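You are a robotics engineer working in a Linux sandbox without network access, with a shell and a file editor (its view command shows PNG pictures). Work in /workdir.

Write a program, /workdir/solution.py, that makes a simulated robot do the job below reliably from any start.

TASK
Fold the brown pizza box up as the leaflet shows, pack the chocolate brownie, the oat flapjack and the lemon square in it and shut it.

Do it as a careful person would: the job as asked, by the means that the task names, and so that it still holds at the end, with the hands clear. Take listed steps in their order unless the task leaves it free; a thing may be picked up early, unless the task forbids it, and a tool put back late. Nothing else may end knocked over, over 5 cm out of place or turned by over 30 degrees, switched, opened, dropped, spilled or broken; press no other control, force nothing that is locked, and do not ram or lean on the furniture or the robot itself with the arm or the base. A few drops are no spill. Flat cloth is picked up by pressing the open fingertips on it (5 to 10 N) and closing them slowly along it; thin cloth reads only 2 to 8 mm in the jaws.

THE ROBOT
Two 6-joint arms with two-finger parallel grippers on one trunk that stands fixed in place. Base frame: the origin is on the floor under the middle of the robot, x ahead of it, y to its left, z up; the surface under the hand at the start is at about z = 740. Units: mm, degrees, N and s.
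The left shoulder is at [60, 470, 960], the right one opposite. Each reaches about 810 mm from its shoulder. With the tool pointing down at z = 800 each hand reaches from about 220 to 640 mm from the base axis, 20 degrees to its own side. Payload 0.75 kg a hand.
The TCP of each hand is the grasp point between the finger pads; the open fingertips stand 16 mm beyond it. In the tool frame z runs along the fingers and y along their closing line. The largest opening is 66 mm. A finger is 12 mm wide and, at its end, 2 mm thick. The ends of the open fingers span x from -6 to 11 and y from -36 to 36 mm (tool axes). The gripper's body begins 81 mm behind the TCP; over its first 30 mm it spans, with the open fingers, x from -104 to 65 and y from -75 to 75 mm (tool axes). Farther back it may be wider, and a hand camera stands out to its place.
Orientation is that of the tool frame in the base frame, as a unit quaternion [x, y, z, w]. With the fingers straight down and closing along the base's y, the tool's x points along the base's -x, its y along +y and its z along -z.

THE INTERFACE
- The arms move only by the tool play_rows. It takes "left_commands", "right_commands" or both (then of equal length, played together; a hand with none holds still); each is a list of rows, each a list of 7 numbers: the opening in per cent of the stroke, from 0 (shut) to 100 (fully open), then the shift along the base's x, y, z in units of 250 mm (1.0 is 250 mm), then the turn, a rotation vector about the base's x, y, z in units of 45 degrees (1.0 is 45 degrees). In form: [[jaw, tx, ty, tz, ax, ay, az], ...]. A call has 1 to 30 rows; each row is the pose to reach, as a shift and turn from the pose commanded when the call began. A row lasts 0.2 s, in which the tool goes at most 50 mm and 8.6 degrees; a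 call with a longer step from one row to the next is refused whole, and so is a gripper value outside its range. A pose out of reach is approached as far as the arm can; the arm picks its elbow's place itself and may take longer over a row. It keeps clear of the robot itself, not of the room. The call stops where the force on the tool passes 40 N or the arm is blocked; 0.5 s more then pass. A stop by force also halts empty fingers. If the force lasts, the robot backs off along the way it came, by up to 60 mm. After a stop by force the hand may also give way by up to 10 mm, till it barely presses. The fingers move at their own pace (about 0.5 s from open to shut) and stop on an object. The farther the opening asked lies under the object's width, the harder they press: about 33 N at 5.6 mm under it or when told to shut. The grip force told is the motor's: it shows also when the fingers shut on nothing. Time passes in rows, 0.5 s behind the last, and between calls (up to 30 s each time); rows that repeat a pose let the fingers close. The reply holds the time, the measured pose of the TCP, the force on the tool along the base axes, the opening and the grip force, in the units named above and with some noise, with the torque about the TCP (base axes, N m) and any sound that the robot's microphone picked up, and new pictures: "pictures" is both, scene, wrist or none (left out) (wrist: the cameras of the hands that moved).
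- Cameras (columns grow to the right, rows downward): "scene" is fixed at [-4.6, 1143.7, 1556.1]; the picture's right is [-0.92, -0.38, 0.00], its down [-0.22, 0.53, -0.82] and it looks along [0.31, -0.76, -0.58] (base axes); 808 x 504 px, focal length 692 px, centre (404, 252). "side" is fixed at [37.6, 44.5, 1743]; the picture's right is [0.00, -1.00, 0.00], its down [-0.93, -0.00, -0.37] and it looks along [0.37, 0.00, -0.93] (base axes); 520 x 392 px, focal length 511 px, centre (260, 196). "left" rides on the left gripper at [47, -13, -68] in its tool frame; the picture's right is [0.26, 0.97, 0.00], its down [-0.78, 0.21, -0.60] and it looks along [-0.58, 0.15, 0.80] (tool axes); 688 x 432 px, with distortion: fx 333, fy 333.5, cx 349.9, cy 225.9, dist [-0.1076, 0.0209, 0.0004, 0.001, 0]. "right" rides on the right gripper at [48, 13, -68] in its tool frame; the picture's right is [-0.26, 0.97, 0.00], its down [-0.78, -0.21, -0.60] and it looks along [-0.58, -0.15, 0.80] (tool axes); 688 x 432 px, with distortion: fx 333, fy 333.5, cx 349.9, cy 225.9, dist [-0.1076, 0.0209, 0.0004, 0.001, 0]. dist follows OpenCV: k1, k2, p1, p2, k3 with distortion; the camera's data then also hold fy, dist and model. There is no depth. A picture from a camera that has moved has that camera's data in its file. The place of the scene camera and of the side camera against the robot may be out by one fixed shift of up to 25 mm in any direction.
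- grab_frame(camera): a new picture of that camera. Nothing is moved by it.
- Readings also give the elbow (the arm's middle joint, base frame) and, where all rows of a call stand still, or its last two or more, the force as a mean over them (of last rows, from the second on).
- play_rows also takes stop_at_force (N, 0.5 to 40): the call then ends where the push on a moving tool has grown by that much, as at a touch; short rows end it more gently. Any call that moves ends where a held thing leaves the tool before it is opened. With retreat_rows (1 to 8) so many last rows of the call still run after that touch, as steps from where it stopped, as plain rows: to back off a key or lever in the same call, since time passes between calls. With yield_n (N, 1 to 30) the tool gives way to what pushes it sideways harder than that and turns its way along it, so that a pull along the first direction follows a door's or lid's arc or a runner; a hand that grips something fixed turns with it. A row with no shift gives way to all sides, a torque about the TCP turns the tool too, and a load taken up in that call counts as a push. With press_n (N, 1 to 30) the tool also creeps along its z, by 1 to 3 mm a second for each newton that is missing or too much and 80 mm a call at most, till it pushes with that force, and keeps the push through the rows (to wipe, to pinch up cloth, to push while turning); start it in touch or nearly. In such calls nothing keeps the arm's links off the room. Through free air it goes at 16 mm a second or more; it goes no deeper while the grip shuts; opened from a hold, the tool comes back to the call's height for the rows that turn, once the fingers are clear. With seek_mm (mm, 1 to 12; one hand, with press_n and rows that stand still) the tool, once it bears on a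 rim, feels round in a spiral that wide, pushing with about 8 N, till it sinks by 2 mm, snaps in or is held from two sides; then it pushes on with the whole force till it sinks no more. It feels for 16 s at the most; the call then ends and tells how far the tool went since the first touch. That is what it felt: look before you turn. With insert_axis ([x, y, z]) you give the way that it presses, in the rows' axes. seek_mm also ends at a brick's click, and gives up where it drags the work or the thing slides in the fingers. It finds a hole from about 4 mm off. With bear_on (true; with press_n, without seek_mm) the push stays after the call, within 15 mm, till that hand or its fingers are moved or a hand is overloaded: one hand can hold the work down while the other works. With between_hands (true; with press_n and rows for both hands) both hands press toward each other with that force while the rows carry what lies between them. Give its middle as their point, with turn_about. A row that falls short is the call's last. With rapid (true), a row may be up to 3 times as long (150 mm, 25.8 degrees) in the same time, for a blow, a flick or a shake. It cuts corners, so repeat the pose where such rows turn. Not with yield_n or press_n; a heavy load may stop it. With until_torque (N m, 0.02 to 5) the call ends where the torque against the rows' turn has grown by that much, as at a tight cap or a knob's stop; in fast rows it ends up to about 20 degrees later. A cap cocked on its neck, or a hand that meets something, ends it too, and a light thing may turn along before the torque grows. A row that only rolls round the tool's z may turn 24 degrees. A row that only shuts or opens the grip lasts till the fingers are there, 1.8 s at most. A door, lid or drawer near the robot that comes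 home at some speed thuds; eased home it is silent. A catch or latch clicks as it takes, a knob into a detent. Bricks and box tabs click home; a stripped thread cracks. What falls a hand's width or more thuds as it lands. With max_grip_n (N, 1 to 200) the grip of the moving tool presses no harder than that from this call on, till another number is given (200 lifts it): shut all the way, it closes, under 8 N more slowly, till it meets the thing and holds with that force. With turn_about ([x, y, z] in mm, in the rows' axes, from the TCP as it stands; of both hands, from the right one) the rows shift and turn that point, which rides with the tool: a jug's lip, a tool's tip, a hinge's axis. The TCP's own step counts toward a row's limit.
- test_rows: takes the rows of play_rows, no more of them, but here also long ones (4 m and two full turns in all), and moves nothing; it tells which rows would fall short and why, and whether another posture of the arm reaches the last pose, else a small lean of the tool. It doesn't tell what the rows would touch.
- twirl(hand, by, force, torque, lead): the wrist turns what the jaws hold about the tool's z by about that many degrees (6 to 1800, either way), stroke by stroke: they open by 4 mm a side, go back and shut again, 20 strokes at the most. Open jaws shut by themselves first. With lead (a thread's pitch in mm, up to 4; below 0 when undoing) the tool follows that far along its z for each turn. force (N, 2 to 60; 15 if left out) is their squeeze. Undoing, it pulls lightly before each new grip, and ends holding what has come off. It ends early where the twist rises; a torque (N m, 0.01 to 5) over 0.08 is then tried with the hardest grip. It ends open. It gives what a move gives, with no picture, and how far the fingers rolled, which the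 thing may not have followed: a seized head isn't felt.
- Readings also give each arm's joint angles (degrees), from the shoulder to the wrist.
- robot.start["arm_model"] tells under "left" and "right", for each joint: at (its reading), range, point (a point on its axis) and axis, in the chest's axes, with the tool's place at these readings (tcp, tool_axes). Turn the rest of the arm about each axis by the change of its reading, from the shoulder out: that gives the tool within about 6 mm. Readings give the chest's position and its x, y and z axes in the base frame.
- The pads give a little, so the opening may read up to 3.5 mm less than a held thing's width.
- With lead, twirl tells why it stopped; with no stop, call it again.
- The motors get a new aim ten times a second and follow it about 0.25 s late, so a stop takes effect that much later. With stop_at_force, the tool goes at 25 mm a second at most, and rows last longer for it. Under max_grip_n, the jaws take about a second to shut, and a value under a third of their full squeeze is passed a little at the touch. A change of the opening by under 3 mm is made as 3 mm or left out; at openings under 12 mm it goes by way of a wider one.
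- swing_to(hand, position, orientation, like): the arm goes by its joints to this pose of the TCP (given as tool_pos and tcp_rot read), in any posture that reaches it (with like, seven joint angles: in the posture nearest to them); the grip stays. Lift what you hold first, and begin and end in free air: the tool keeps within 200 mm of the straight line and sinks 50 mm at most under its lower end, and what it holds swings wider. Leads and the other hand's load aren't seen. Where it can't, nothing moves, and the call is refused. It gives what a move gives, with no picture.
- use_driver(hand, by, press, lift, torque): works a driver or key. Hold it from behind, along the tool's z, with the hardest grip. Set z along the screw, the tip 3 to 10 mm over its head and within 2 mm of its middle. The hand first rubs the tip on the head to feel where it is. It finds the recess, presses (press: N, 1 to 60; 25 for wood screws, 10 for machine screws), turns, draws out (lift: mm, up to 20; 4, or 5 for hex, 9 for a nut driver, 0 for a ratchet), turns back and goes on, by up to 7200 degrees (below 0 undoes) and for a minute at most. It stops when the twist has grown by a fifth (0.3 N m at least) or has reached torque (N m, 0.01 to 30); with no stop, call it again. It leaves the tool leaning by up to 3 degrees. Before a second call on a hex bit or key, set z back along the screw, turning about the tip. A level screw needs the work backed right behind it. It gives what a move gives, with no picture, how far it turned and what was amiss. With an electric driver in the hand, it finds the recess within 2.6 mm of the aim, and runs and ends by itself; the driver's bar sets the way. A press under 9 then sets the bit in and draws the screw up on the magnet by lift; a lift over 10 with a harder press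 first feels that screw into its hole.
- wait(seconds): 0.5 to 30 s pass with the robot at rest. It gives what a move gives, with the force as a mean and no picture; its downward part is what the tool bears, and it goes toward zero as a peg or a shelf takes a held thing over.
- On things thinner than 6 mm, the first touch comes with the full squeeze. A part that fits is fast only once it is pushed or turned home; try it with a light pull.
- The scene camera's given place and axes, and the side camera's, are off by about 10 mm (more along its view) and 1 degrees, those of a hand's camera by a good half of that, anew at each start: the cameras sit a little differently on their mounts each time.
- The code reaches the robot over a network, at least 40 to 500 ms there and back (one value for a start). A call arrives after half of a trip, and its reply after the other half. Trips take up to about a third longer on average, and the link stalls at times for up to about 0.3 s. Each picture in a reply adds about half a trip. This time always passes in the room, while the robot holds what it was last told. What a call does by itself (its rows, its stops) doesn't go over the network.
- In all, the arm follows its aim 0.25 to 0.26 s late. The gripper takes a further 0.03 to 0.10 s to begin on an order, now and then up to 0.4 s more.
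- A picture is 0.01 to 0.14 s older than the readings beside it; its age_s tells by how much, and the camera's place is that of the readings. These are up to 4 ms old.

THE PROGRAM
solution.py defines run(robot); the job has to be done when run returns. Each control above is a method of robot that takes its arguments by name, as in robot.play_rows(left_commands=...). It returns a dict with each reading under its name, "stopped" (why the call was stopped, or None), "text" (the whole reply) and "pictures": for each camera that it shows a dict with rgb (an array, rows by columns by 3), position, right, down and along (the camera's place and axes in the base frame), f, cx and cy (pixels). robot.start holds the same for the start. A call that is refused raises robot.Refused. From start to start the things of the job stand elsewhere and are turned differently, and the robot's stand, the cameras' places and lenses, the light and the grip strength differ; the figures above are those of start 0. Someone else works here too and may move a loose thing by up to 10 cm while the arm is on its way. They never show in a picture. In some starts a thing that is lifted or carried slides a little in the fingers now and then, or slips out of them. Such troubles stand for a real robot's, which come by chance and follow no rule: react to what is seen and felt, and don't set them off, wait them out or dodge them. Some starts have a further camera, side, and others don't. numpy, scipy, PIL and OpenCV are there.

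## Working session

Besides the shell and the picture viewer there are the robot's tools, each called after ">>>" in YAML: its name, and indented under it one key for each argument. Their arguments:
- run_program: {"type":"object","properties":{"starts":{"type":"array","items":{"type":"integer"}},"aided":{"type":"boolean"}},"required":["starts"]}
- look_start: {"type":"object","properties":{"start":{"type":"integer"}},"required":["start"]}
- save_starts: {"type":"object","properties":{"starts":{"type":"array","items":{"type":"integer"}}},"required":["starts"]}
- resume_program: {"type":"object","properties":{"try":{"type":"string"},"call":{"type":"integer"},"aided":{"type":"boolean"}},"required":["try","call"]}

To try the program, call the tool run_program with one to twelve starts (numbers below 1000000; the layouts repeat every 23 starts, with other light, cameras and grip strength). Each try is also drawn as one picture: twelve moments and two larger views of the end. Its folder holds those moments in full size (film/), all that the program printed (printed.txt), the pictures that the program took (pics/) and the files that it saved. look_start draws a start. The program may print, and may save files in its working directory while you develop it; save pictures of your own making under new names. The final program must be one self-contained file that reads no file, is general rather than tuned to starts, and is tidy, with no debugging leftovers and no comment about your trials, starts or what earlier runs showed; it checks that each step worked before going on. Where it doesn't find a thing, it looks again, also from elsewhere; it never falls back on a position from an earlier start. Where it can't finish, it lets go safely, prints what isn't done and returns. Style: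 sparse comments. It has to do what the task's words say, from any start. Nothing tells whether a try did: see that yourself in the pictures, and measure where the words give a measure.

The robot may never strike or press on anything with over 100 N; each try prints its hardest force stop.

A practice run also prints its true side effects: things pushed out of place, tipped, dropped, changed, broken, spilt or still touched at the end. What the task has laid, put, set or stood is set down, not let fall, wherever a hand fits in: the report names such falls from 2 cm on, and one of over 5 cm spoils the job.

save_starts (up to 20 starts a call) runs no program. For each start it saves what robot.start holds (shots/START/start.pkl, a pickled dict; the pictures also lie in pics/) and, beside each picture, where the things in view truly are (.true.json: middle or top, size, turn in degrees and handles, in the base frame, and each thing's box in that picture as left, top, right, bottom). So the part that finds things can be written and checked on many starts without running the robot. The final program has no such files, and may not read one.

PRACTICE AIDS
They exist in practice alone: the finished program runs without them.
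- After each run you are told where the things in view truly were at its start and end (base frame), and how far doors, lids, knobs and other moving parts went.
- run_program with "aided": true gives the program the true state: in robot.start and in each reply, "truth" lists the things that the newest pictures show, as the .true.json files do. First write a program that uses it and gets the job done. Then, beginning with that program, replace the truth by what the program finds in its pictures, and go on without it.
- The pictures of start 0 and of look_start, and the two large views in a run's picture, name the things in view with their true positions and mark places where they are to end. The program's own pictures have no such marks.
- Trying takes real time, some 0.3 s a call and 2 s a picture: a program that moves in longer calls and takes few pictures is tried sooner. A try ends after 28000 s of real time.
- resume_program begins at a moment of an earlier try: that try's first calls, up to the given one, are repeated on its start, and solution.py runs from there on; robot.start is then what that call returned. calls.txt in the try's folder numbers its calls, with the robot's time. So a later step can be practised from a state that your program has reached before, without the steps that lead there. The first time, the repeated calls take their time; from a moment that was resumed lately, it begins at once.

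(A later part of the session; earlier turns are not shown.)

```bash
cd /workdir; ls; ls dev; wc -l dev/*.py; cat dev/core.py
```

```text
__pycache__
dev
pics
runs
shots
solution.py
start0
tmp
act.py
an1.py
an2.py
an3.py
an4.py
an5.py
an6.py
base0.py
box.py
cmds.py
core.py
dbg.py
e1.py
e10.py
e11.py
e12.py
e13.py
e14.py
e15.py
e16.py
e17.py
e18.py
e19.py
e2.py
e20.py
e21.py
e22.py
e23.py
e24.py
e25.py
e26.py
e27.py
e28.py
e29.py
e3.py
e30.py
e31.py
e32.py
e33.py
e34.py
e35.py
e36.py
e4.py
e5.py
e6.py
e7.py
e8.py
e9.py
k1.py
kin.py
mk.sh
mont.py
off.py
pl1.py
pnp0.py
templ.py
top.py
util.py
  307 dev/act.py
   15 dev/an1.py
   27 dev/an2.py
   27 dev/an3.py
   19 dev/an4.py
   18 dev/an5.py
   27 dev/an6.py
   67 dev/base0.py
   53 dev/box.py
    5 dev/cmds.py
  239 dev/core.py
   65 dev/dbg.py
   14 dev/e1.py
   54 dev/e10.py
   59 dev/e11.py
   19 dev/e12.py
   17 dev/e13.py
    7 dev/e14.py
    7 dev/e15.py
   18 dev/e16.py
    6 dev/e17.py
   15 dev/e18.py
    6 dev/e19.py
   21 dev/e2.py
   16 dev/e20.py
   22 dev/e21.py
    9 dev/e22.py
    5 dev/e23.py
    4 dev/e24.py
   11 dev/e25.py
   10 dev/e26.py
    7 dev/e27.py
   17 dev/e28.py
   25 dev/e29.py
   35 dev/e3.py
    6 dev/e30.py
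   10 dev/e31.py
   11 dev/e32.py
   16 dev/e33.py
   10 dev/e34.py
   20 dev/e35.py
   16 dev/e36.py
   19 dev/e4.py
   32 dev/e5.py
   23 dev/e6.py
   19 dev/e7.py
   50 dev/e8.py
   49 dev/e9.py
   16 dev/k1.py
   29 dev/kin.py
   20 dev/mont.py
    4 dev/off.py
   18 dev/pl1.py
   63 dev/pnp0.py
   29 dev/templ.py
   17 dev/top.py
   22 dev/util.py
 1772 total
import re

import numpy as np
import cv2
from scipy.spatial.transform import Rotation as Rot

X, Y, Z = np.eye(3)
ORIGIN = np.zeros(3)
TABLE = 740.0
JOINTS = [0, 1, 3, 4, 5, 6]
STIFF = np.array([1.2, 4.6, 6.0, 1.2, 2.0, 0.5])


class Trouble(Exception):
    pass


def vec(*a):
    return np.array(a, float)


def unit(v):
    return np.asarray(v, float) / np.linalg.norm(v)


def spin(w):
    return cv2.Rodrigues(np.radians(np.asarray(w, float)))[0]


def turn(axis, deg):
    return spin(unit(axis) * deg)


def rotvec(R):
    return Rot.from_matrix(R).as_rotvec(degrees=True)


def frame(z, y):
    z = unit(z)
    y = unit(y - z * (y @ z))
    return np.c_[np.cross(y, z), y, z]


class Arm:
    def __init__(self, rig, name):
        self.rig, self.name = rig, name
        start = rig.robot.start
        m = start['arm_model'][name]
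        chest = vec(0, 0, round(start['chest position'][2], -1))
        self.q0 = np.array(m['at'])[JOINTS]
        self.range = np.array(m['range'])[JOINTS]
        self.points = np.array(m['point'])[JOINTS] + chest
        self.axes = np.array([unit(a) for a in np.array(m['axis'])[JOINTS]])
        self.p0 = np.array(m['tcp']) + chest
        self.R0 = Rot.from_matrix(np.array(m['tool_axes']).T).as_matrix()
        self.offset, self.shift = np.zeros(6), np.zeros(3)
        self.jaw, self.laden = 66.0, False
        self.slip = np.zeros(6)
        self.push = np.zeros(3)
        self.cmd = self.q = None

    def chain(self, q):
        R, t = np.eye(3), np.zeros(3)
        P, A = np.zeros((6, 3)), np.zeros((6, 3))
        for i in range(6):
            P[i], A[i] = R @ self.points[i] + t, R @ self.axes[i]
            Q = spin(A[i] * (q[i] - self.q0[i]))
            R, t = Q @ R, Q @ (t - P[i]) + P[i]
        return R @ self.p0 + t, R @ self.R0, P, A

    def solve(self, p, R, q):
        q = np.array(q, float)
        for _ in range(30):
            p1, R1, P, A = self.chain(q)
            e = np.r_[p - p1, 3.5 * rotvec(R @ R1.T)]
            if np.abs(e).max() < 0.02:
                break
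            J = np.r_[np.cross(A, p1 - P).T * np.pi / 180, 3.5 * A.T]
            d = J.T @ np.linalg.solve(J @ J.T + 0.002 * np.eye(6), e)
            q = np.clip(q + d * min(1, 25 / np.abs(d).max()), *self.range.T)
        return q, np.linalg.norm(e)

    def read(self, reply=None):
        r = reply or self.rig.last
        R = Rot.from_quat(r[self.name + '_tcp_rot']).as_matrix()
        q = np.array(r[self.name + '_joint angles'])[JOINTS]
        return self.solve(np.array(r[self.name + '_tool_pos']), R, q)[0]

    def pose(self):
        p, R, _, _ = self.chain(self.read() + self.offset)
        return p + self.shift, R

    def at(self, point):
        p, R = self.pose()
        return p + R @ point

    def width(self):
        return self.rig.last[self.name + '_grip_width']

    def squeeze(self):
        return self.rig.last[self.name + '_grasp_force']

    def lead(self, q, slip, push):
        """How far the motors' aims must lie beyond the joints, against weight, friction and a push."""
        p, R, P, A = self.chain(q)
        mass = p - 110 * R[:, 2]
        sag = np.zeros(6)
        sag[1] = (np.cross(A[1], mass - P[1])[2] + np.cross(A[1], P[2] - P[1])[2]) / 800
        sag[2] = np.cross(A[2], mass - P[2])[2] / 600
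        friction = vec(0.14, 0.05 + 0.75 * abs(sag[1]), 0.37, 0.2, 0.2, 0.17)
        return sag + friction * slip + self.strain(q, push)

    def strain(self, q, push):
        p, R, P, A = self.chain(q)
        return np.cross(A, p + 16 * R[:, 2] - P) @ push / 1000 / STIFF

    def sync(self):
        """Makes the commanded pose a known one."""
        p, R, _, _ = self.chain(self.read())
        p = p + 8 * Z
        self.rig.note(self.rig.robot.swing_to(hand=self.name, position=list(p), orientation=list(Rot.from_matrix(R).as_quat())))
        self.cmd, self.q = (p, R), self.read() + self.offset
        self.slip, self.push = np.zeros(6), np.zeros(3)

    def aim(self, point=ORIGIN):
        p, R, _, _ = self.chain(self.q)
        return p + self.shift + R @ point, R

    def posture(self, p, R):
        """The joints for a pose, with the elbow up and the wrist not flipped; None if there are none."""
        p = p - self.shift
        d = p - 200 * R[:, 2] - self.points[1]
        if np.linalg.norm(d) > 603:
            return None
        q = vec(-np.degrees(np.arctan2(d[1], d[0])), 20, 70, 0, 70, 0)
        S = self.chain(q)[1].T @ R
        q[5] = (np.degrees(np.arctan2(S[0, 1] - S[1, 0], S[0, 0] + S[1, 1])) + 180) % 360 - 180
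        q, miss = self.solve(p, R, q)
        return q if miss < 0.5 and q[4] > 0 else None

    def ease(self, poses):
        """The least room, in degrees, that the joints have along these poses; below 0 if the arm can't follow."""
        q = self.posture(*poses[0])
        if q is None:
            return -1
        room = 90
        for p, R in poses:
            q1, miss = self.solve(p - self.shift, R, q)
            if miss > 0.5 or np.abs(q1 - q).max() > 70:
                return -1
            q = q1
            room = min(room, *(q - self.range[:, 0] - 3), *(self.range[:, 1] - q - 3), 2 * q[4] - 16)
        return room

    def go(self, p, R, point=ORIGIN, jaw=None, **options):
        """Goes by the joints, through free air."""
        q = self.posture(p - R @ point, R)
        if q is None:
            raise Trouble(f'the {self.name} hand cannot reach {p.round()}')
        n = int(np.abs((q - self.q) / (4, 4, 5, 7, 6, 7.5)).max()) + 2
        steps = [(self.q + (q - self.q) * t, ORIGIN, self.jaw if jaw is None else jaw) for t in np.arange(1, n + 1) / n]
        return self.follow(steps, **options)

    def move(self, *goals, speed=35.0, rate=7.0, point=ORIGIN, push=ORIGIN, jaw=None, rest=0, **options):
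        """Takes a point of the tool along true poses (p, R[, push[, jaw]]); speed and rate count per row."""
        (p, R), f, q = self.aim(point), self.push, self.q
        jaw = self.jaw if jaw is None else jaw
        steps = []
        for goal in goals:
            p1, R1 = goal[0], R if goal[1] is None else goal[1]
            f1 = goal[2] if len(goal) > 2 else push
            j0, jaw = jaw, goal[3] if len(goal) > 3 else jaw
            w = rotvec(R1 @ R.T)
            n = int(np.ceil(max(1e-3, np.linalg.norm(p1 - p) / speed, np.linalg.norm(w) / rate, np.linalg.norm(f1 - f) / 3)))
            for t in np.arange(1, n + 1) / n:
                Rt = spin(w * t) @ R
                q, miss = self.solve(p + (p1 - p) * t - Rt @ point - self.shift, Rt, q)
                if miss > 2:
                    raise Trouble(f'the {self.name} hand cannot reach {p1.round()}')
                steps.append((q, f + (f1 - f) * t, j0 + (jaw - j0) * t))
            p, R, f = p1, R1, f1
        return self.follow(steps + steps[-1:] * rest, **options)

    def follow(self, steps, **options):
        poses = []
        for q, push, jaw in steps:
            self.slip = np.clip(self.slip + (q - self.q + self.strain(q, push - self.push)) / 0.15, -1, 1)
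            self.q, self.push = q, push
            poses.append((*self.chain(q - self.offset + self.lead(q, self.slip, self.push))[:2], jaw))
        return self.play(poses, **options)

    def play(self, poses, pictures='none', **options):
        p, R = self.cmd
        rows = []
        for p1, R1, jaw in poses:
            w = rotvec(R1 @ R.T)
            n = int(np.ceil(max(1e-3, np.linalg.norm(p1 - p) / 49, np.linalg.norm(w) / 8.4)))
            rows += [(p + (p1 - p) * k / n, spin(w * k / n) @ R, jaw) for k in range(1, n + 1)]
            p, R = p1, R1
        while rows:
            p, R = self.cmd
            part = rows[:30]
            commands = [[float(np.clip(j / 0.66, 0, 100)), *((a - p) / 250), *(rotvec(B @ R.T) / 45)] for a, B, j in part]
            reply = self.rig.note(self.rig.robot.play_rows(
                **{self.name + '_commands': commands}, pictures=pictures if len(rows) <= 30 else 'none', **options))
            self.cmd, self.jaw, stop = part[-1][:2], part[-1][2], reply['stopped']
            if stop:
                self.other().restore()
            if stop and 'left the tool' in stop and not self.laden:
                self.cmd = self.chain(self.read())[:2]
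                return self.play(rows[int(re.search(r'row (\d+)', stop)[1]) - 1:], pictures, **options)
            short = [v for k, v in reply.items() if 'out of reach' in k]
            if stop or short:
                self.cmd, self.q, self.push = self.chain(self.read())[:2], self.read() + self.offset, ORIGIN
                raise Trouble(f'the {self.name} hand was stopped: {stop or short[0]}')
            rows = rows[30:]
        return reply

    def other(self):
        return self.rig.left if self is self.rig.right else self.rig.right

    def restore(self):
        """A stop makes both hands' commanded poses the measured ones; this takes up the former one again."""
        aim, self.cmd = self.cmd, self.chain(self.read())[:2]
        self.play([(*aim, self.jaw)])

    def grip(self, jaw, rows=2, **options):
        return self.play([(*self.cmd, jaw)] * rows, **options)


class Rig:
    def __init__(self, robot):
        self.robot, self.last = robot, robot.start
        self.left, self.right = Arm(self, 'left'), Arm(self, 'right')

    def note(self, reply):
        if 'left_tool_pos' in reply:
            self.last = reply
        return reply
```

```bash
cd /workdir; cat dev/box.py; cat dev/act.py
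```

```text
# The blank: each panel's parent, a point of its crease, its outward direction and its outline, all as it lies flat.
def blank():
    def both(half):
        return half + [(-x, y) for x, y in half[::-1]]

    parts = {
        'base': (None, (0, 0), (0, 0), both([(84, -89), (84, 89)])),
        'front': ('base', (0, -89), (0, -1), both([(84.3, -137), (84.3, -89)])),
        'top': ('front', (0, -137), (0, -1), both([(81, -144), (81, -137)])),
        'inner': ('top', (0, -144), (0, -1), both([(30, -190.8), (30, -193.7), (62, -193.7), (62, -190.8), (78, -190.8), (81, -144)])),
        'back': ('base', (0, 89), (0, 1), both([(84, 89), (84, 137)])),
        'lid': ('back', (0, 137), (0, 1), both([(80, 137), (80, 305)])),
        'flap': ('lid', (0, 305), (0, 1), both([(74.3, 305), (63, 344)])),
    }
    for name, s in (('left', -1), ('right', 1)):
        for part, parent, hinge, out, line in (
                (' side', 'base', (84, 0), (1, 0), [(84, -85.7), (132, -85.7), (132, 85.7), (84, 85.7)]),
                (' front ear', name + ' side', (108, -85.7), (0, -1), [(87, -145.5), (120, -145.5), (130, -127.5), (130, -85.7), (87, -85.7)]),
                (' back ear', name + ' side', (108, 85.7), (0, 1), [(87, 85.7), (130, 85.7), (130, 119.5), (120.3, 140), (87, 140)]),
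                (' wing', 'lid', (80, 221), (1, 0), [(80, 141), (93, 147.4), (106.2, 160.8), (114.2, 175), (119.2, 185.5), (119.2, 282), (80, 297)])):
            parts[name + part] = parent, (s * hinge[0], hinge[1]), (s * out[0], out[1]), [(s * x, y) for x, y in line[::s]]
    return {name: (parent, vec(*hinge, CARD / 2), vec(*out, 0), np.array(line, float)) for name, (parent, hinge, out, line) in parts.items()}


CARD = 3.0
PANELS = blank()


class Box:
    def __init__(self, x, y, yaw):
        self.x, self.y, self.yaw = x, y, yaw
        self.angle = dict.fromkeys(PANELS, 0.0)

    @property
    def R(self):
        return turn(Z, self.yaw)

    def __call__(self, *p):
        return vec(self.x, self.y, TABLE) + self.R @ vec(*p)

    def local(self, p):
        return (p - self(0, 0, 0)) @ self.R

    def frames(self):
        out = {'base': (self.R, self(0, 0, 0))}
        for name, (parent, hinge, way, _) in PANELS.items():
            if parent:
                R, t = out[parent]
                Q = turn(np.cross(way, Z), self.angle[name])
                out[name] = R @ Q, t + R @ (hinge - Q @ hinge)
        return out


TIP = vec(3.5, 0, 16)


def tip(jaw, side, back=0.0):
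    return vec(3.5, side * (jaw / 2 + back), 16)


def cos(a):
    return np.cos(np.radians(a))


def sin(a):
    return np.sin(np.radians(a))


class Crease:
    """Poses of a hand that works on a panel whose parent lies flat; side tells which finger is the inner one."""

    def __init__(self, arm, box, name, places, length):
        self.arm, self.box, self.name, self.length = arm, box, name, length
        _, self.hinge, self.out, _ = PANELS[name]
        ranked = []
        for self.along in places:
            for self.lean in (0, -8, 8, -15, 15):
                for self.side in (1, -1):
                    poses = [(self.spot(8) - self.tilt(a) @ tip(30, self.side), self.tilt(a)) for a in np.linspace(-3, 44, 10)]
                    room = arm.ease(poses)
                    ranked.append((min(room, 20) - abs(self.lean) / 2 - 50 * (room < 0), room, self.along, self.lean, self.side))
        _, self.room, self.along, self.lean, self.side = max(ranked)
        print(name, round(self.room), self.along, self.lean, self.side)
        arm.go(self.spot(12) + 80 * Z, self.tilt(0), point=self.heel(66), jaw=66)

    @property
    def inward(self):
        return -self.box.R @ self.out

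    def spot(self, d):
        return self.box(*(self.hinge + self.along * abs(np.cross(self.out, Z)) - self.out * (d + 2) + CARD / 2 * Z))

    def tilt(self, a):
        return turn(np.cross(Z, self.inward), a) @ turn(self.inward, self.lean) @ frame(-Z, self.side * self.inward)

    def heel(self, jaw):
        return tip(jaw, self.side, 2) + 5.6 * np.sign(round(self.tilt(0)[2, 0], 2)) * -X

    def foot(self):
        p = self.arm.at(self.heel(self.arm.width()))
        return vec(*p[:2], TABLE + CARD)

    def land(self, d, press, step=3.0):
        arm, h, p = self.arm, self.heel(66), self.spot(d)
        a = -step / 1.15
        arm.move((p + 10 * Z, self.tilt(a)), point=h, speed=15, jaw=66)
        arm.move((p, None), (p, None, -press * Z), point=h, speed=5)
        for _ in range(2):
            gap = arm.at(h)[2] - arm.at(h * (1, -1, 1))[2] - step
            if abs(gap) < 0.25:
                break
            a += gap / 1.2
            arm.move((p, self.tilt(a)), point=h, push=-press * Z)

    def rock(self, p, path, **options):
        """With the inner fingertip staying on p, goes through (tilt, jaw, press)."""
        return self.arm.move(*[(p - self.tilt(a) @ self.heel(w), self.tilt(a), -f * Z, w) for a, w, f in path], **options)

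    def release(self, a, press):
        w, p = self.arm.width(), self.foot()
        self.rock(p, [(a * (1 - t), w + (66 - w) * t, press * min(0.5, 1 - t)) for t in (0.2, 0.4, 0.6, 0.8, 1)], jaw=w)
        self.arm.move((p + 10 * Z, None), point=self.heel(66))

    def lift(self, enough=9, press=19, strokes=0):
        """One fingertip holds the parent down, the other takes the panel's edge up, till the jaws can shut it upright."""
        arm, down = self.arm, -press * Z
        for _ in range(9):
            DEBUG(arm, None, 'rest')
            self.land(min(18, 60.5 - self.length * cos(min(30, 14 * strokes))), press)
            grip = 10.5 if strokes < 2 or enough < 9 else 16
            arm.move((arm.aim()[0] + 4.5 * self.inward, None), push=down, jaw=0, max_grip_n=grip, rest=2)
            if strokes:
                arm.grip(0, rows=1)
            w, p = arm.width(), self.foot() + self.inward
            if w < 30 and strokes:
                DEBUG(arm, self.heel(w), 'shut')
                return
            if w > 30:
                slow = [] if strokes else [(p - self.tilt(a) @ self.heel(w), self.tilt(a)) for a in np.arange(-1, 12, 1.8)]
                arm.move(*slow, (p - self.tilt(40) @ self.heel(w - 5), self.tilt(40)), rate=3.5, push=down)
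                DEBUG(arm, self.heel(arm.width()), f'stroke {w}')
                strokes += strokes > 0 or arm.width() > 30 and arm.squeeze() > 3
            self.release(40 * (w > 30), press)
            if strokes == enough:
                return
        raise Trouble(f'the {self.name} does not come up')

    def bend(self, tilt):
        """Clamps the upright panel and lays it over."""
        arm, p = self.arm, self.foot()
        arm.move((p, self.tilt(0)), point=self.heel(3), push=-7 * Z, max_grip_n=200, rest=1)
        arm.move((p, self.tilt(tilt)), point=self.heel(3), rate=4, push=-7 * Z)
        DEBUG(arm, TIP, 'deep')
        arm.move((p, self.tilt(0)), point=self.heel(3), rate=5, push=-4 * Z)
        arm.move((p - 12 * self.inward + 6 * Z, None, ORIGIN, 50), point=TIP, speed=12)

    def sweep(self, d, start, tilt, jaw, press=20, dwell=0, end=None):
        """With the inner fingertip standing d from the crease, the outer one takes the raised panel over toward it."""
        arm, p = self.arm, self.spot(d)
        arm.move((p + 10 * Z, self.tilt(4)), point=self.heel(66), speed=15, jaw=66, max_grip_n=200)
        arm.move((p, None), (p, None, -press * Z), point=self.heel(66), speed=5)
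        path = []
        for a in np.arange(start, 100, 8):
            t = np.clip(a - 55, 4, tilt)
            path.append((t, min(66, d * cos(t) + self.length * cos(a - t) + 2), press))
        path += [(tilt, w, press) for w in np.linspace(path[-1][1], jaw, 12)]
        if end:
            path += [(a, w, press) for a, w in np.linspace((tilt, jaw), end, 5)]
        self.rock(p, path, rest=1)
        if dwell:
            arm.rig.note(arm.rig.robot.wait(seconds=dwell))
        DEBUG(arm, self.heel(arm.width()), 'swept')
        self.rock(p, [(tilt, w, f) for w, f in zip(np.linspace(jaw, 66, 8), np.linspace(press, 4, 8))] + [(10, 66, 0)])

    def leave(self):
        self.arm.move((self.arm.aim()[0] + 85 * Z, self.tilt(0)), speed=20)


def slide(arm, box, x, y, yaw):
    R = max((box.R @ frame(-Z, s * X) for s in (1, -1)), key=lambda R: arm.ease([(box(-90, 0, 40), R)]))
    arm.go(box(-94, 0, 90), R, point=TIP, jaw=44)
    arm.move((box(-94, 0, 14), None), point=TIP, speed=15)
    arm.move((box(-84, 0, 14), None, ORIGIN, 0), point=TIP, speed=3, max_grip_n=20, rest=2)
    goal = Box(x, y, yaw)
    arm.move((goal(-84, 0, 14), turn(Z, yaw - box.yaw) @ R), point=TIP, speed=15, rate=3)
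    arm.move((goal(-93, 0, 14), None, ORIGIN, 40), point=TIP, speed=3)
    arm.move((goal(-93, 0, 100), None), point=TIP, speed=20)


def leaning(arm, p, lean):
    """The tool tipped toward its own shoulder, with the closing line level."""
    across = unit(np.cross(Z, p - arm.points[1]))
    return turn(across, -lean) @ frame(-Z, np.cross(across, Z))


def hold(arm, p, R, press=18):
    arm.go(p + 70 * Z - 20 * R[:, 2], R, point=TIP, jaw=0)
    arm.move((p + 10 * Z, None), point=TIP, speed=20)
    arm.move((p, None), (p, None, -press * Z), point=TIP, speed=5)


def unhold(arm, height=110):
    p = arm.at(TIP)
    arm.move((p, None), (p + 15 * Z, None), point=TIP, speed=5)
    arm.move((p + height * Z, None), point=TIP)


def on_panel(box, name, p, **angles):
    """Where a point of a panel, given as it lies flat, is at these angles of the creases."""
    shape = Box(box.x, box.y, box.yaw)
    shape.angle = {**box.angle, **{k.replace('_', ' '): a for k, a in angles.items()}}
    R, t = shape.frames()[name]
    return R @ p + t


def fold_ear(arm, box, sx, sy, peak=168, dwell=0):
    name = f"{'left' if sx < 0 else 'right'} {'front' if sy < 0 else 'back'} ear"

    def pin(a, gap=0):
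        return on_panel(box, name, vec(sx * 130, sy * 118, -10 - gap), **{name: a}) - 20 * Z

    start = box.angle[name]
    Q = max((box.R @ frame(-Z, s * X) for s in (1, -1)), key=lambda Q: arm.ease([(pin(a) - Q @ TIP, Q) for a in (start, 90, peak)]))
    arm.go(pin(start, 8) + 60 * Z, Q, point=TIP, jaw=0)
    arm.move((pin(start, 8), None), point=TIP, speed=15)
    arm.move(*[(pin(a), None) for a in np.linspace(start, peak, 16)], point=TIP, rest=2)
    if dwell:
        arm.rig.note(arm.rig.robot.wait(seconds=dwell))
    DEBUG(arm, TIP, 'ear')
    arm.move(*[(pin(a), None) for a in np.linspace(peak, 90, 8)], (pin(90) + 60 * Z, None), point=TIP, speed=15)
    DEBUG(arm, None, 'ear')


def front_pose(box, u, z, lean, jaw, push=0, press=0, x=-35, side=0):
    Q = box.R @ turn(X, lean) @ turn(Y, -side) @ frame(-Z, Y)
    return box(x, u - 89, z) - Q @ tip(jaw, 1), Q, box.R @ vec(0, push, -press), jaw


def play_front(R, box, parts, **kw):
    for part in parts:
        R.move(*[front_pose(box, *p, **kw) for p in part], speed=4, rate=3, rest=1)
        DEBUG(R, tip(R.width(), 1), 'roll')


def crease_roll(g, box):
    L, R = g.left, g.right
    hold(L, box(15, -97, 3), box.R @ turn(X, -42) @ frame(-Z, Y), 20)
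    DEBUG(L, TIP, 'hold')
    R.go(*front_pose(box, -150, 70, 44, 0)[:2], jaw=0)
    R.move(front_pose(box, -112, 4, 44, 0), speed=12, max_grip_n=200)
    arc = [(-48 - 40 * cos(a), 6 + 40 * sin(a), 44, 0) for a in range(15, 146, 13)]
    play_front(R, box, [[(-92, 4, 44, 0)] + arc[:4], arc[4:8], arc[8:], arc[-2:2:-1] + [(-100, 40, 44, 0)]])
    unhold(L, 90)


def roll(g, box):
    L, R = g.left, g.right
    side = next(s for s in range(0, 40, 5) if R.ease([front_pose(box, 30, 10, -3, 30, x=0, side=s)[:2]]) > 0)
    print('side', side)
    hold(L, box(0, 25, 3), box.R @ turn(X, -27) @ frame(-Z, Y), 20)
    DEBUG(L, TIP, 'hold')
    R.go(*front_pose(box, -100, 70, 48, 0, x=0)[:2], jaw=0)
    R.move(front_pose(box, -75, 4, 48, 0, x=0), speed=12, max_grip_n=200)
    arc = [(-3 - 40 * cos(a), 40 * sin(a), 48, 0, 3 * sin(a)) for a in (10, 22, 34, 46, 58)]
    play_front(R, box, [[(-58, 3, 48, 0), (-50, 3, 48, 0, 3)] + arc + [(-16, 50, 45, 8, 3), (0, 62, 42, 25, 3), (18, 66, 38, 42, 2)]], x=0)
    for t, p in ((0, (24.5, 60, 33, 44, 0, 4)), (.3, (28, 50, 22, 41, 0, 7)), (.7, (29.5, 39, 10, 38, -2, 8)), (1, (25.5, 28.5, 2, 31, -2, 6)), (1, (16.5, 21, -1, 20, 0, 4)),
                 (1, (12, 19, -1, 13, 0, 3)), (1, (9, 18, -1, 8, 0, 3)), (1, (8, 18, -1, 0, 0, 3)), (1, (24, 19, -1, 40))):
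        play_front(R, box, [[p]], x=0, side=side * t)


def lid_pose(box, back, lid, p, Q):
    """A pose that rides on the lid, given as the lid lies flat."""
    shape = Box(box.x, box.y, box.yaw)
    shape.angle.update(back=back, lid=lid)
    R, t = shape.frames()['lid']
    return R @ p + t, R @ Q


def lift_lid(L, box):
    p, path = vec(-80, 245, 14), np.linspace(0, 72, 12)
    turns = [turn(X, -47) @ frame(-Z, s * X) for s in (1, -1)]
    rooms = [L.ease([lid_pose(box, a, 0, p - Q @ TIP, Q) for a in path]) for Q in turns]
    print(rooms)
    Q = turns[np.argmax(rooms)]
    L.go(*lid_pose(box, 0, 0, p + 70 * Z, Q), point=TIP, jaw=24)
    L.move(lid_pose(box, 0, 0, p, Q), point=TIP, speed=15)
    L.grip(0, rows=3, max_grip_n=15)
    for part in (path[:4], path[4:8], path[8:]):
        L.move(*[lid_pose(box, a, 0, p, Q) for a in part], point=TIP)
        DEBUG(L, TIP, 'lid')
    L.rig.note(L.rig.robot.wait(seconds=20))
    L.move(*[lid_pose(box, a, 0, p, Q) for a in np.linspace(72, 42, 8)], point=TIP)
    L.grip(24)
    L.move(lid_pose(box, 40, 0, p + vec(0, 45, 50), Q), point=TIP, speed=15)
    DEBUG(L, TIP, 'let go')


def lid_push(box, angle, side, gap=0.0):
    """Where shut fingers stand to bear the lid from behind at this angle from the table."""
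    back, lean = min(angle, 90), np.interp(angle, (0, 100, 180), (42, 42, 15))
    Q = box.R @ turn(X, -lean) @ frame(-Z, side * X)
    up, away = box.R @ vec(0, sin(lean), cos(lean)), box.R @ vec(0, cos(lean), -sin(lean))
    if angle < 90 - lean:
        return lid_pose(box, back, 0, vec(0, 306.5, 0), Q)[0] - 25 * up + (6 + gap) * away, Q
    reach = np.interp(angle, (100, 180), (281.5, 298))
    return lid_pose(box, back, angle - back, vec(0, reach, -gap - 6 * abs(sin(angle + lean))), Q)[0], Q


def push_lid(L, box, start, stops):
    side = max((1, -1), key=lambda s: L.ease([lid_push(box, a, s) for a in np.linspace(start, 180, 12)]))
    p, Q = lid_push(box, start, side, 30)
    L.go(p - 50 * Q[:, 2] + 90 * Z, Q, point=TIP, jaw=0)
    L.move((p - 50 * Q[:, 2], Q), (p, Q), point=TIP, speed=20)
    for end in stops:
        L.move(*[lid_push(box, a, side) for a in np.linspace(start, end, int(abs(end - start) / 4) + 2)], point=TIP)
        DEBUG(L, TIP, f'push {end}')
        start = end
        yield side


def tuck(g, box):
    L, R = g.left, g.right
    Q, low, back = box.R @ turn(X, 44) @ frame(-Z, Y), tip(32, -1), box.R @ Y

    def finger(lid, flap, gap=0):
        return on_panel(box, 'flap', vec(0, 332, -gap), back=90, lid=lid, flap=flap)

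    rest = box.angle['flap']
    R.move((finger(60, rest, 45), Q, ORIGIN, 32), (finger(60, rest, 15), None), point=low, speed=15)
    R.move((finger(60, rest), None), (finger(67, rest + 10), None, -2 * Z), point=low, speed=5, rest=1)
    DEBUG(R, low, 'on flap')
    p = L.at(TIP)
    L.move((p + 50 * Z, None), point=TIP, speed=15)
    S = max((box.R @ turn(X, -15) @ frame(-Z, s * X) for s in (1, -1)), key=lambda S: np.trace(S.T @ L.aim()[1]))
    L.move((box(0, 125, 120), S, ORIGIN, 50), (box(0, 125, 36), None), point=TIP, speed=20)
    stop = box(0, 96, 36)
    L.move((stop, None), point=TIP, speed=6, rest=1)
    DEBUG(L, TIP, 'stop')
    f = 0
    for lid, flap in [(70, a) for a in np.arange(rest + 20, 104, 8)] + [(71, 104)] * 3 + [(75, 104), (78, 103), (80, 102)]:
        goal = finger(lid, flap)
        miss = (goal - R.at(low) - stop + L.at(TIP)) @ back
        f = np.clip(f + 0.14 * miss, 0, 12)
        R.move((goal, None), point=low, push=f * back - 2 * Z, speed=5)
        L.move((stop, None), point=TIP, push=-f * back, rest=1)
        DEBUG(R, low, f'tuck {lid} {flap:.0f} f{f:.1f} want {box.local(goal).round()} L {TB.local(L.at(TIP)).round()}')
    for t in (0.6, 0.3, 0):
        R.move((goal - (1 - t) * 8 * back, None), point=low, push=t * f * back - 2 * Z, speed=8)
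        L.move((stop, None), point=TIP, push=-t * f * back)
        DEBUG(R, low, 'off')
    R.move((box(0, -105, 95), None), point=low, speed=10)
    DEBUG(R, low, 'off')
    R.move((box(0, -60, 100), None, ORIGIN, 0), point=TIP, speed=15)
    R.move((box(0, -60, 75), None), (box(0, -62, 52), None, -4 * Z), point=TIP, speed=4, rest=2)
    DEBUG(R, TIP, 'down')
    unhold(R, 70)
    DEBUG(R, TIP, 'up')
    L.move((box(0, 125, 36), None), (box(0, 135, 130), None), point=TIP, speed=15)
```

```bash
cd /workdir; cat dev/dbg.py; cat dev/e35.py; cat dev/e36.py; cat dev/mk.sh
```

```text
import pickle
np.set_printoptions(suppress=True, precision=1, linewidth=200)
LOG=[]; TRUTH={}
NAMES={'left side':'left side','right side':'right side','front wall':'front','wall top':'top','inner wall':'inner','back wall':'back','lid':'lid','lid flap':'flap','left lid wing':'left wing','right lid wing':'right wing','left front ear':'left front ear','right front ear':'right front ear','left back ear':'left back ear','right back ear':'right back ear'}
SH={'left side':'LS','right side':'RS','front':'FW','top':'WT','inner':'IW','back':'BW','lid':'LID','flap':'FL','left wing':'LW','right wing':'RW','left front ear':'LFE','right front ear':'RFE','left back ear':'LBE','right back ear':'RBE'}
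TB=Box(0,0,0); SEEN=set()
_note=Rig.note
def note(s,r):
    LOG.append(dict(r,cmds={a.name:a.cmd for a in(s.left,s.right)}))
    if r.get('truth'): SEEN.clear()
    for x in r.get('truth') or []:
        n=x['name'].replace('brown pizza ','').replace('box ',''); TRUTH[n]=x
        if n in NAMES: TB.angle[NAMES[n]]=x['now']; SEEN.add(NAMES[n])
        if n=='box': TB.x,TB.y,TB.yaw=*x['centre'][:2],x['yaw']
    for l in r.get('text','').split('\n'):
        if re.search('click|sound|heard|thud|microph',l): print('!!',len(LOG)-1,l[:200])
    return _note(s,r)
Rig.note=note
def rx(a): return turn(X,a)
def ry(a): return turn(Y,a)
def rz(a): return turn(Z,a)
DOWN=np.diag([-1.,1,-1])
PREV={}
def show(a=None,point=ORIGIN,tag='',full=False):
    s=f'{len(LOG)-1} {tag}'
    if a is not None: s+=f" {a.name[0]}{TB.local(a.at(point)).round().astype(int)} F{(TB.R.T@np.array(a.rig.last[a.name+'_force'])).round().astype(int)} w{a.width():.0f}/{a.rig.last[a.name+'_grasp_force']:.0f}"
    b=f" box {TB.x:.0f},{TB.y:.0f},{TB.yaw:.0f}"+(f" z{TRUTH['box']['centre'][2]-741.5:.0f} t{TRUTH['box']['tilt']}" if TRUTH['box']['tilt'] or TRUTH['box']['centre'][2]>743 else '')
    if b!=PREV.get('b') or full: s+=b
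    PREV['b']=b
    for n in SH:
        if abs(TB.angle[n]-PREV.get(n,0))>.9 or full and abs(TB.angle[n])>.9: s+=f" {SH[n]}={TB.angle[n]:.0f}"; PREV[n]=TB.angle[n]
    print(s)
def setup(robot,cal=None):
    g=Rig(robot); g.note(robot.start)
    if cal:
        for a,c in zip((g.left,g.right),cal): a.offset=np.array(c[:6]);a.shift=np.array(c[6:])
    for a in(g.left,g.right): a.jaw=min(66,a.width()); a.sync()
    return g
def peek(g,tag=''):
    g.note(g.robot.grab_frame(camera='scene'));g.note(g.robot.grab_frame(camera='side')); show(tag=tag,full=True)
CAL17=([-0.3,-0.24,0.16,1.22,0.89,-0.61,3.6,0,-0.6],[0.05,-0.01,-0.06,-0.14,0.63,-0.83,1.7,-0.4,0.4])
def guard(f):
    def run(robot):
        try: f(robot)
        except Trouble as e: print('TROUBLE',e)
        finally: pickle.dump(LOG,open('log.pkl','wb'))
    return run
def DEBUG(a,point,tag,pic=True):
    if pic: a.rig.note(a.rig.robot.grab_frame(camera=a.name))
    show(None if point is None else a,point,tag)
_setup=setup
def setup(robot,cal=None):
    if 'arm_model' not in robot.start: robot.start['arm_model']=MODEL
    return _setup(robot,cal)
MODEL={'left': {'at': [53.41, 23.38, 0.0, 64.87, 0.16, 92.79, 53.08], 'range': [[-175.0, 175.0], [-104.0, 70.0], [0.0, 0.0], [2.0, 178.0], [-175.0, 175.0], [-105.0, 126.0], [-175.0, 175.0]], 'point': [[60.0, 470.0, -48.0], [60.0, 470.0, 0.0], [60.0, 470.0, 0.0], [163.6, 330.5, 251.7], [282.7, 170.0, 257.8], [342.3, 89.7, 260.9], [340.9, 91.1, 156.2]], 'axis': [[0.0, 0.0, -1.0], [0.8029, 0.5961, 0.0], [0.0, 0.0, 0.0], [0.8029, 0.5961, 0.0], [-0.5958, 0.8025, -0.0305], [0.803, 0.596, -0.0028], [0.0131, -0.0129, 0.9998]], 'slides': [False, False, False, False, False, False, False], 'tcp': [339.8, 92.3, 61.2], 'tool_axes': [[-0.9999, 0.005, 0.0124], [0.0052, 0.9999, 0.0129], [-0.0123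, 0.0129, -0.9998]]}, 'right': {'at': [41.43, 10.74, 0.0, 87.05, -0.04, 83.15, 41.2], 'range': [[-175.0, 175.0], [-104.0, 70.0], [0.0, 0.0], [2.0, 178.0], [-175.0, 175.0], [-105.0, 126.0], [-175.0, 175.0]], 'point': [[60.0, -470.0, -48.1], [60.0, -470.0, 0.0], [60.0, -470.0, 0.0], [145.8, -394.3, 283.7], [294.3, -263.2, 256.6], [368.6, -197.6, 243.0], [367.4, -198.8, 138.3]], 'axis': [[0.0, 0.0, 1.0], [-0.6617, 0.7497, 0.0], [0.0, 0.0, 0.0], [-0.6617, 0.7497, 0.0], [0.7428, 0.6556, -0.1354], [-0.6618, 0.7497, -0.0006], [-0.0117, -0.0112, -0.9999]], 'slides': [False, False, False, False, False, False, False], 'tcp': [366.3, -199.8, 43.3], 'tool_axes': [[-0.9999, -0.0033, 0.011], [-0.0035, 0.9999, -0.0112], [-0.0109, -0.0112, -0.9999]]}}
def resume(robot,cal,keep=()):
    if 'arm_model' not in robot.start: robot.start['arm_model']=MODEL
    g=Rig(robot); g.note(robot.start)
    for a,c in zip((g.left,g.right),cal):
        a.offset=np.array(c[:6]);a.shift=np.array(c[6:]); a.jaw=min(66,a.width())
        a.cmd=keep[a.name]; a.q=a.read()+a.offset
    return g
def place(L,x,y,yaw,tol=15):
    peek(L.rig)
    if np.hypot(TB.x-x,TB.y-y)>tol or abs(TB.yaw-yaw)>tol/3: slide(L,TB,x,y,yaw); peek(L.rig)
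def snap():
    box=Box(TB.x,TB.y,TB.yaw); box.angle=dict(TB.angle); return box
@guard
def run(robot):
    g=setup(robot,CAL17); L,R=g.left,g.right
    L.move((L.aim()[0]+60*Z,None),speed=15); peek(g)
    c=Crease(L,TB,'flap',(0,20,-20),39); c.lift(strokes=2); c.bend(6); c.leave(); peek(g); box=snap()
    hold(R, box(0, -85.5, 52), box.R @ turn(X, 44) @ frame(-Z, Y), 18); R.grip(0); DEBUG(R,TIP,'hold')
    for sx in(-1,1): fold_ear(L,TB,sx,1)
    unhold(R,60)
    p=TB(-15,-12,3); hold(R, p, leaning(R,p,27), 18); DEBUG(R,TIP,'hold')
    lift_lid(L,TB)
    for side in push_lid(L,TB,TB.angle["back"]+TB.angle["lid"],(100,)): pass
    g.note(robot.wait(seconds=20))
    L.move(*[lid_push(TB,a,side) for a in np.linspace(100,50,10)],lid_push(TB,50,side,30),point=TIP)
    unhold(L,100); unhold(R); peek(g); box=snap()
    hold(R, box(0, -85.5, 52), box.R @ turn(X, 44) @ frame(-Z, Y), 18); DEBUG(R,TIP,'hold')
    for i,side in enumerate(push_lid(L,box,box.angle['back']+box.angle['lid'],(152,))): pass
    p,Q=R.pose(); R.move((p,None),(p-15*Q[:,2],None),speed=5); R.move((p-60*Q[:,2]-15*TB.R@Y,None)); DEBUG(L,TIP,'alone')
    tuck(g,snap()); peek(g); g.note(robot.wait(seconds=30)); peek(g); g.note(robot.wait(seconds=30)); peek(g)
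def snap():
    box=Box(TB.x,TB.y,TB.yaw); box.angle=dict(TB.angle); return box
@guard
def run(robot):
    g=setup(robot,CAL17); L,R=g.left,g.right
    peek(g); unhold(R,70)
    p=TB(-15,-12,3); hold(R, p, leaning(R,p,27), 18); DEBUG(R,TIP,'hold')
    lift_lid(L,TB)
    for side in push_lid(L,TB,TB.angle["back"]+TB.angle["lid"],(100,)): pass
    g.note(robot.wait(seconds=20))
    L.move(*[lid_push(TB,a,side) for a in np.linspace(100,50,10)],lid_push(TB,50,side,30),point=TIP)
    unhold(L,100); unhold(R); peek(g); box=snap()
    hold(R, box(0, -85.5, 52), box.R @ turn(X, 44) @ frame(-Z, Y), 18); DEBUG(R,TIP,'hold')
    for i,side in enumerate(push_lid(L,box,box.angle['back']+box.angle['lid'],(152,))): pass
    p,Q=R.pose(); R.move((p,None),(p-15*Q[:,2],None),speed=5); R.move((p-60*Q[:,2]-15*TB.R@Y,None)); DEBUG(L,TIP,'alone')
    tuck(g,snap()); peek(g); g.note(robot.wait(seconds=30)); peek(g); g.note(robot.wait(seconds=30)); peek(g)
#!/bin/sh
cd /workdir/dev; cat core.py box.py act.py dbg.py $1.py > ../solution.py; python3 -m py_compile ../solution.py
```

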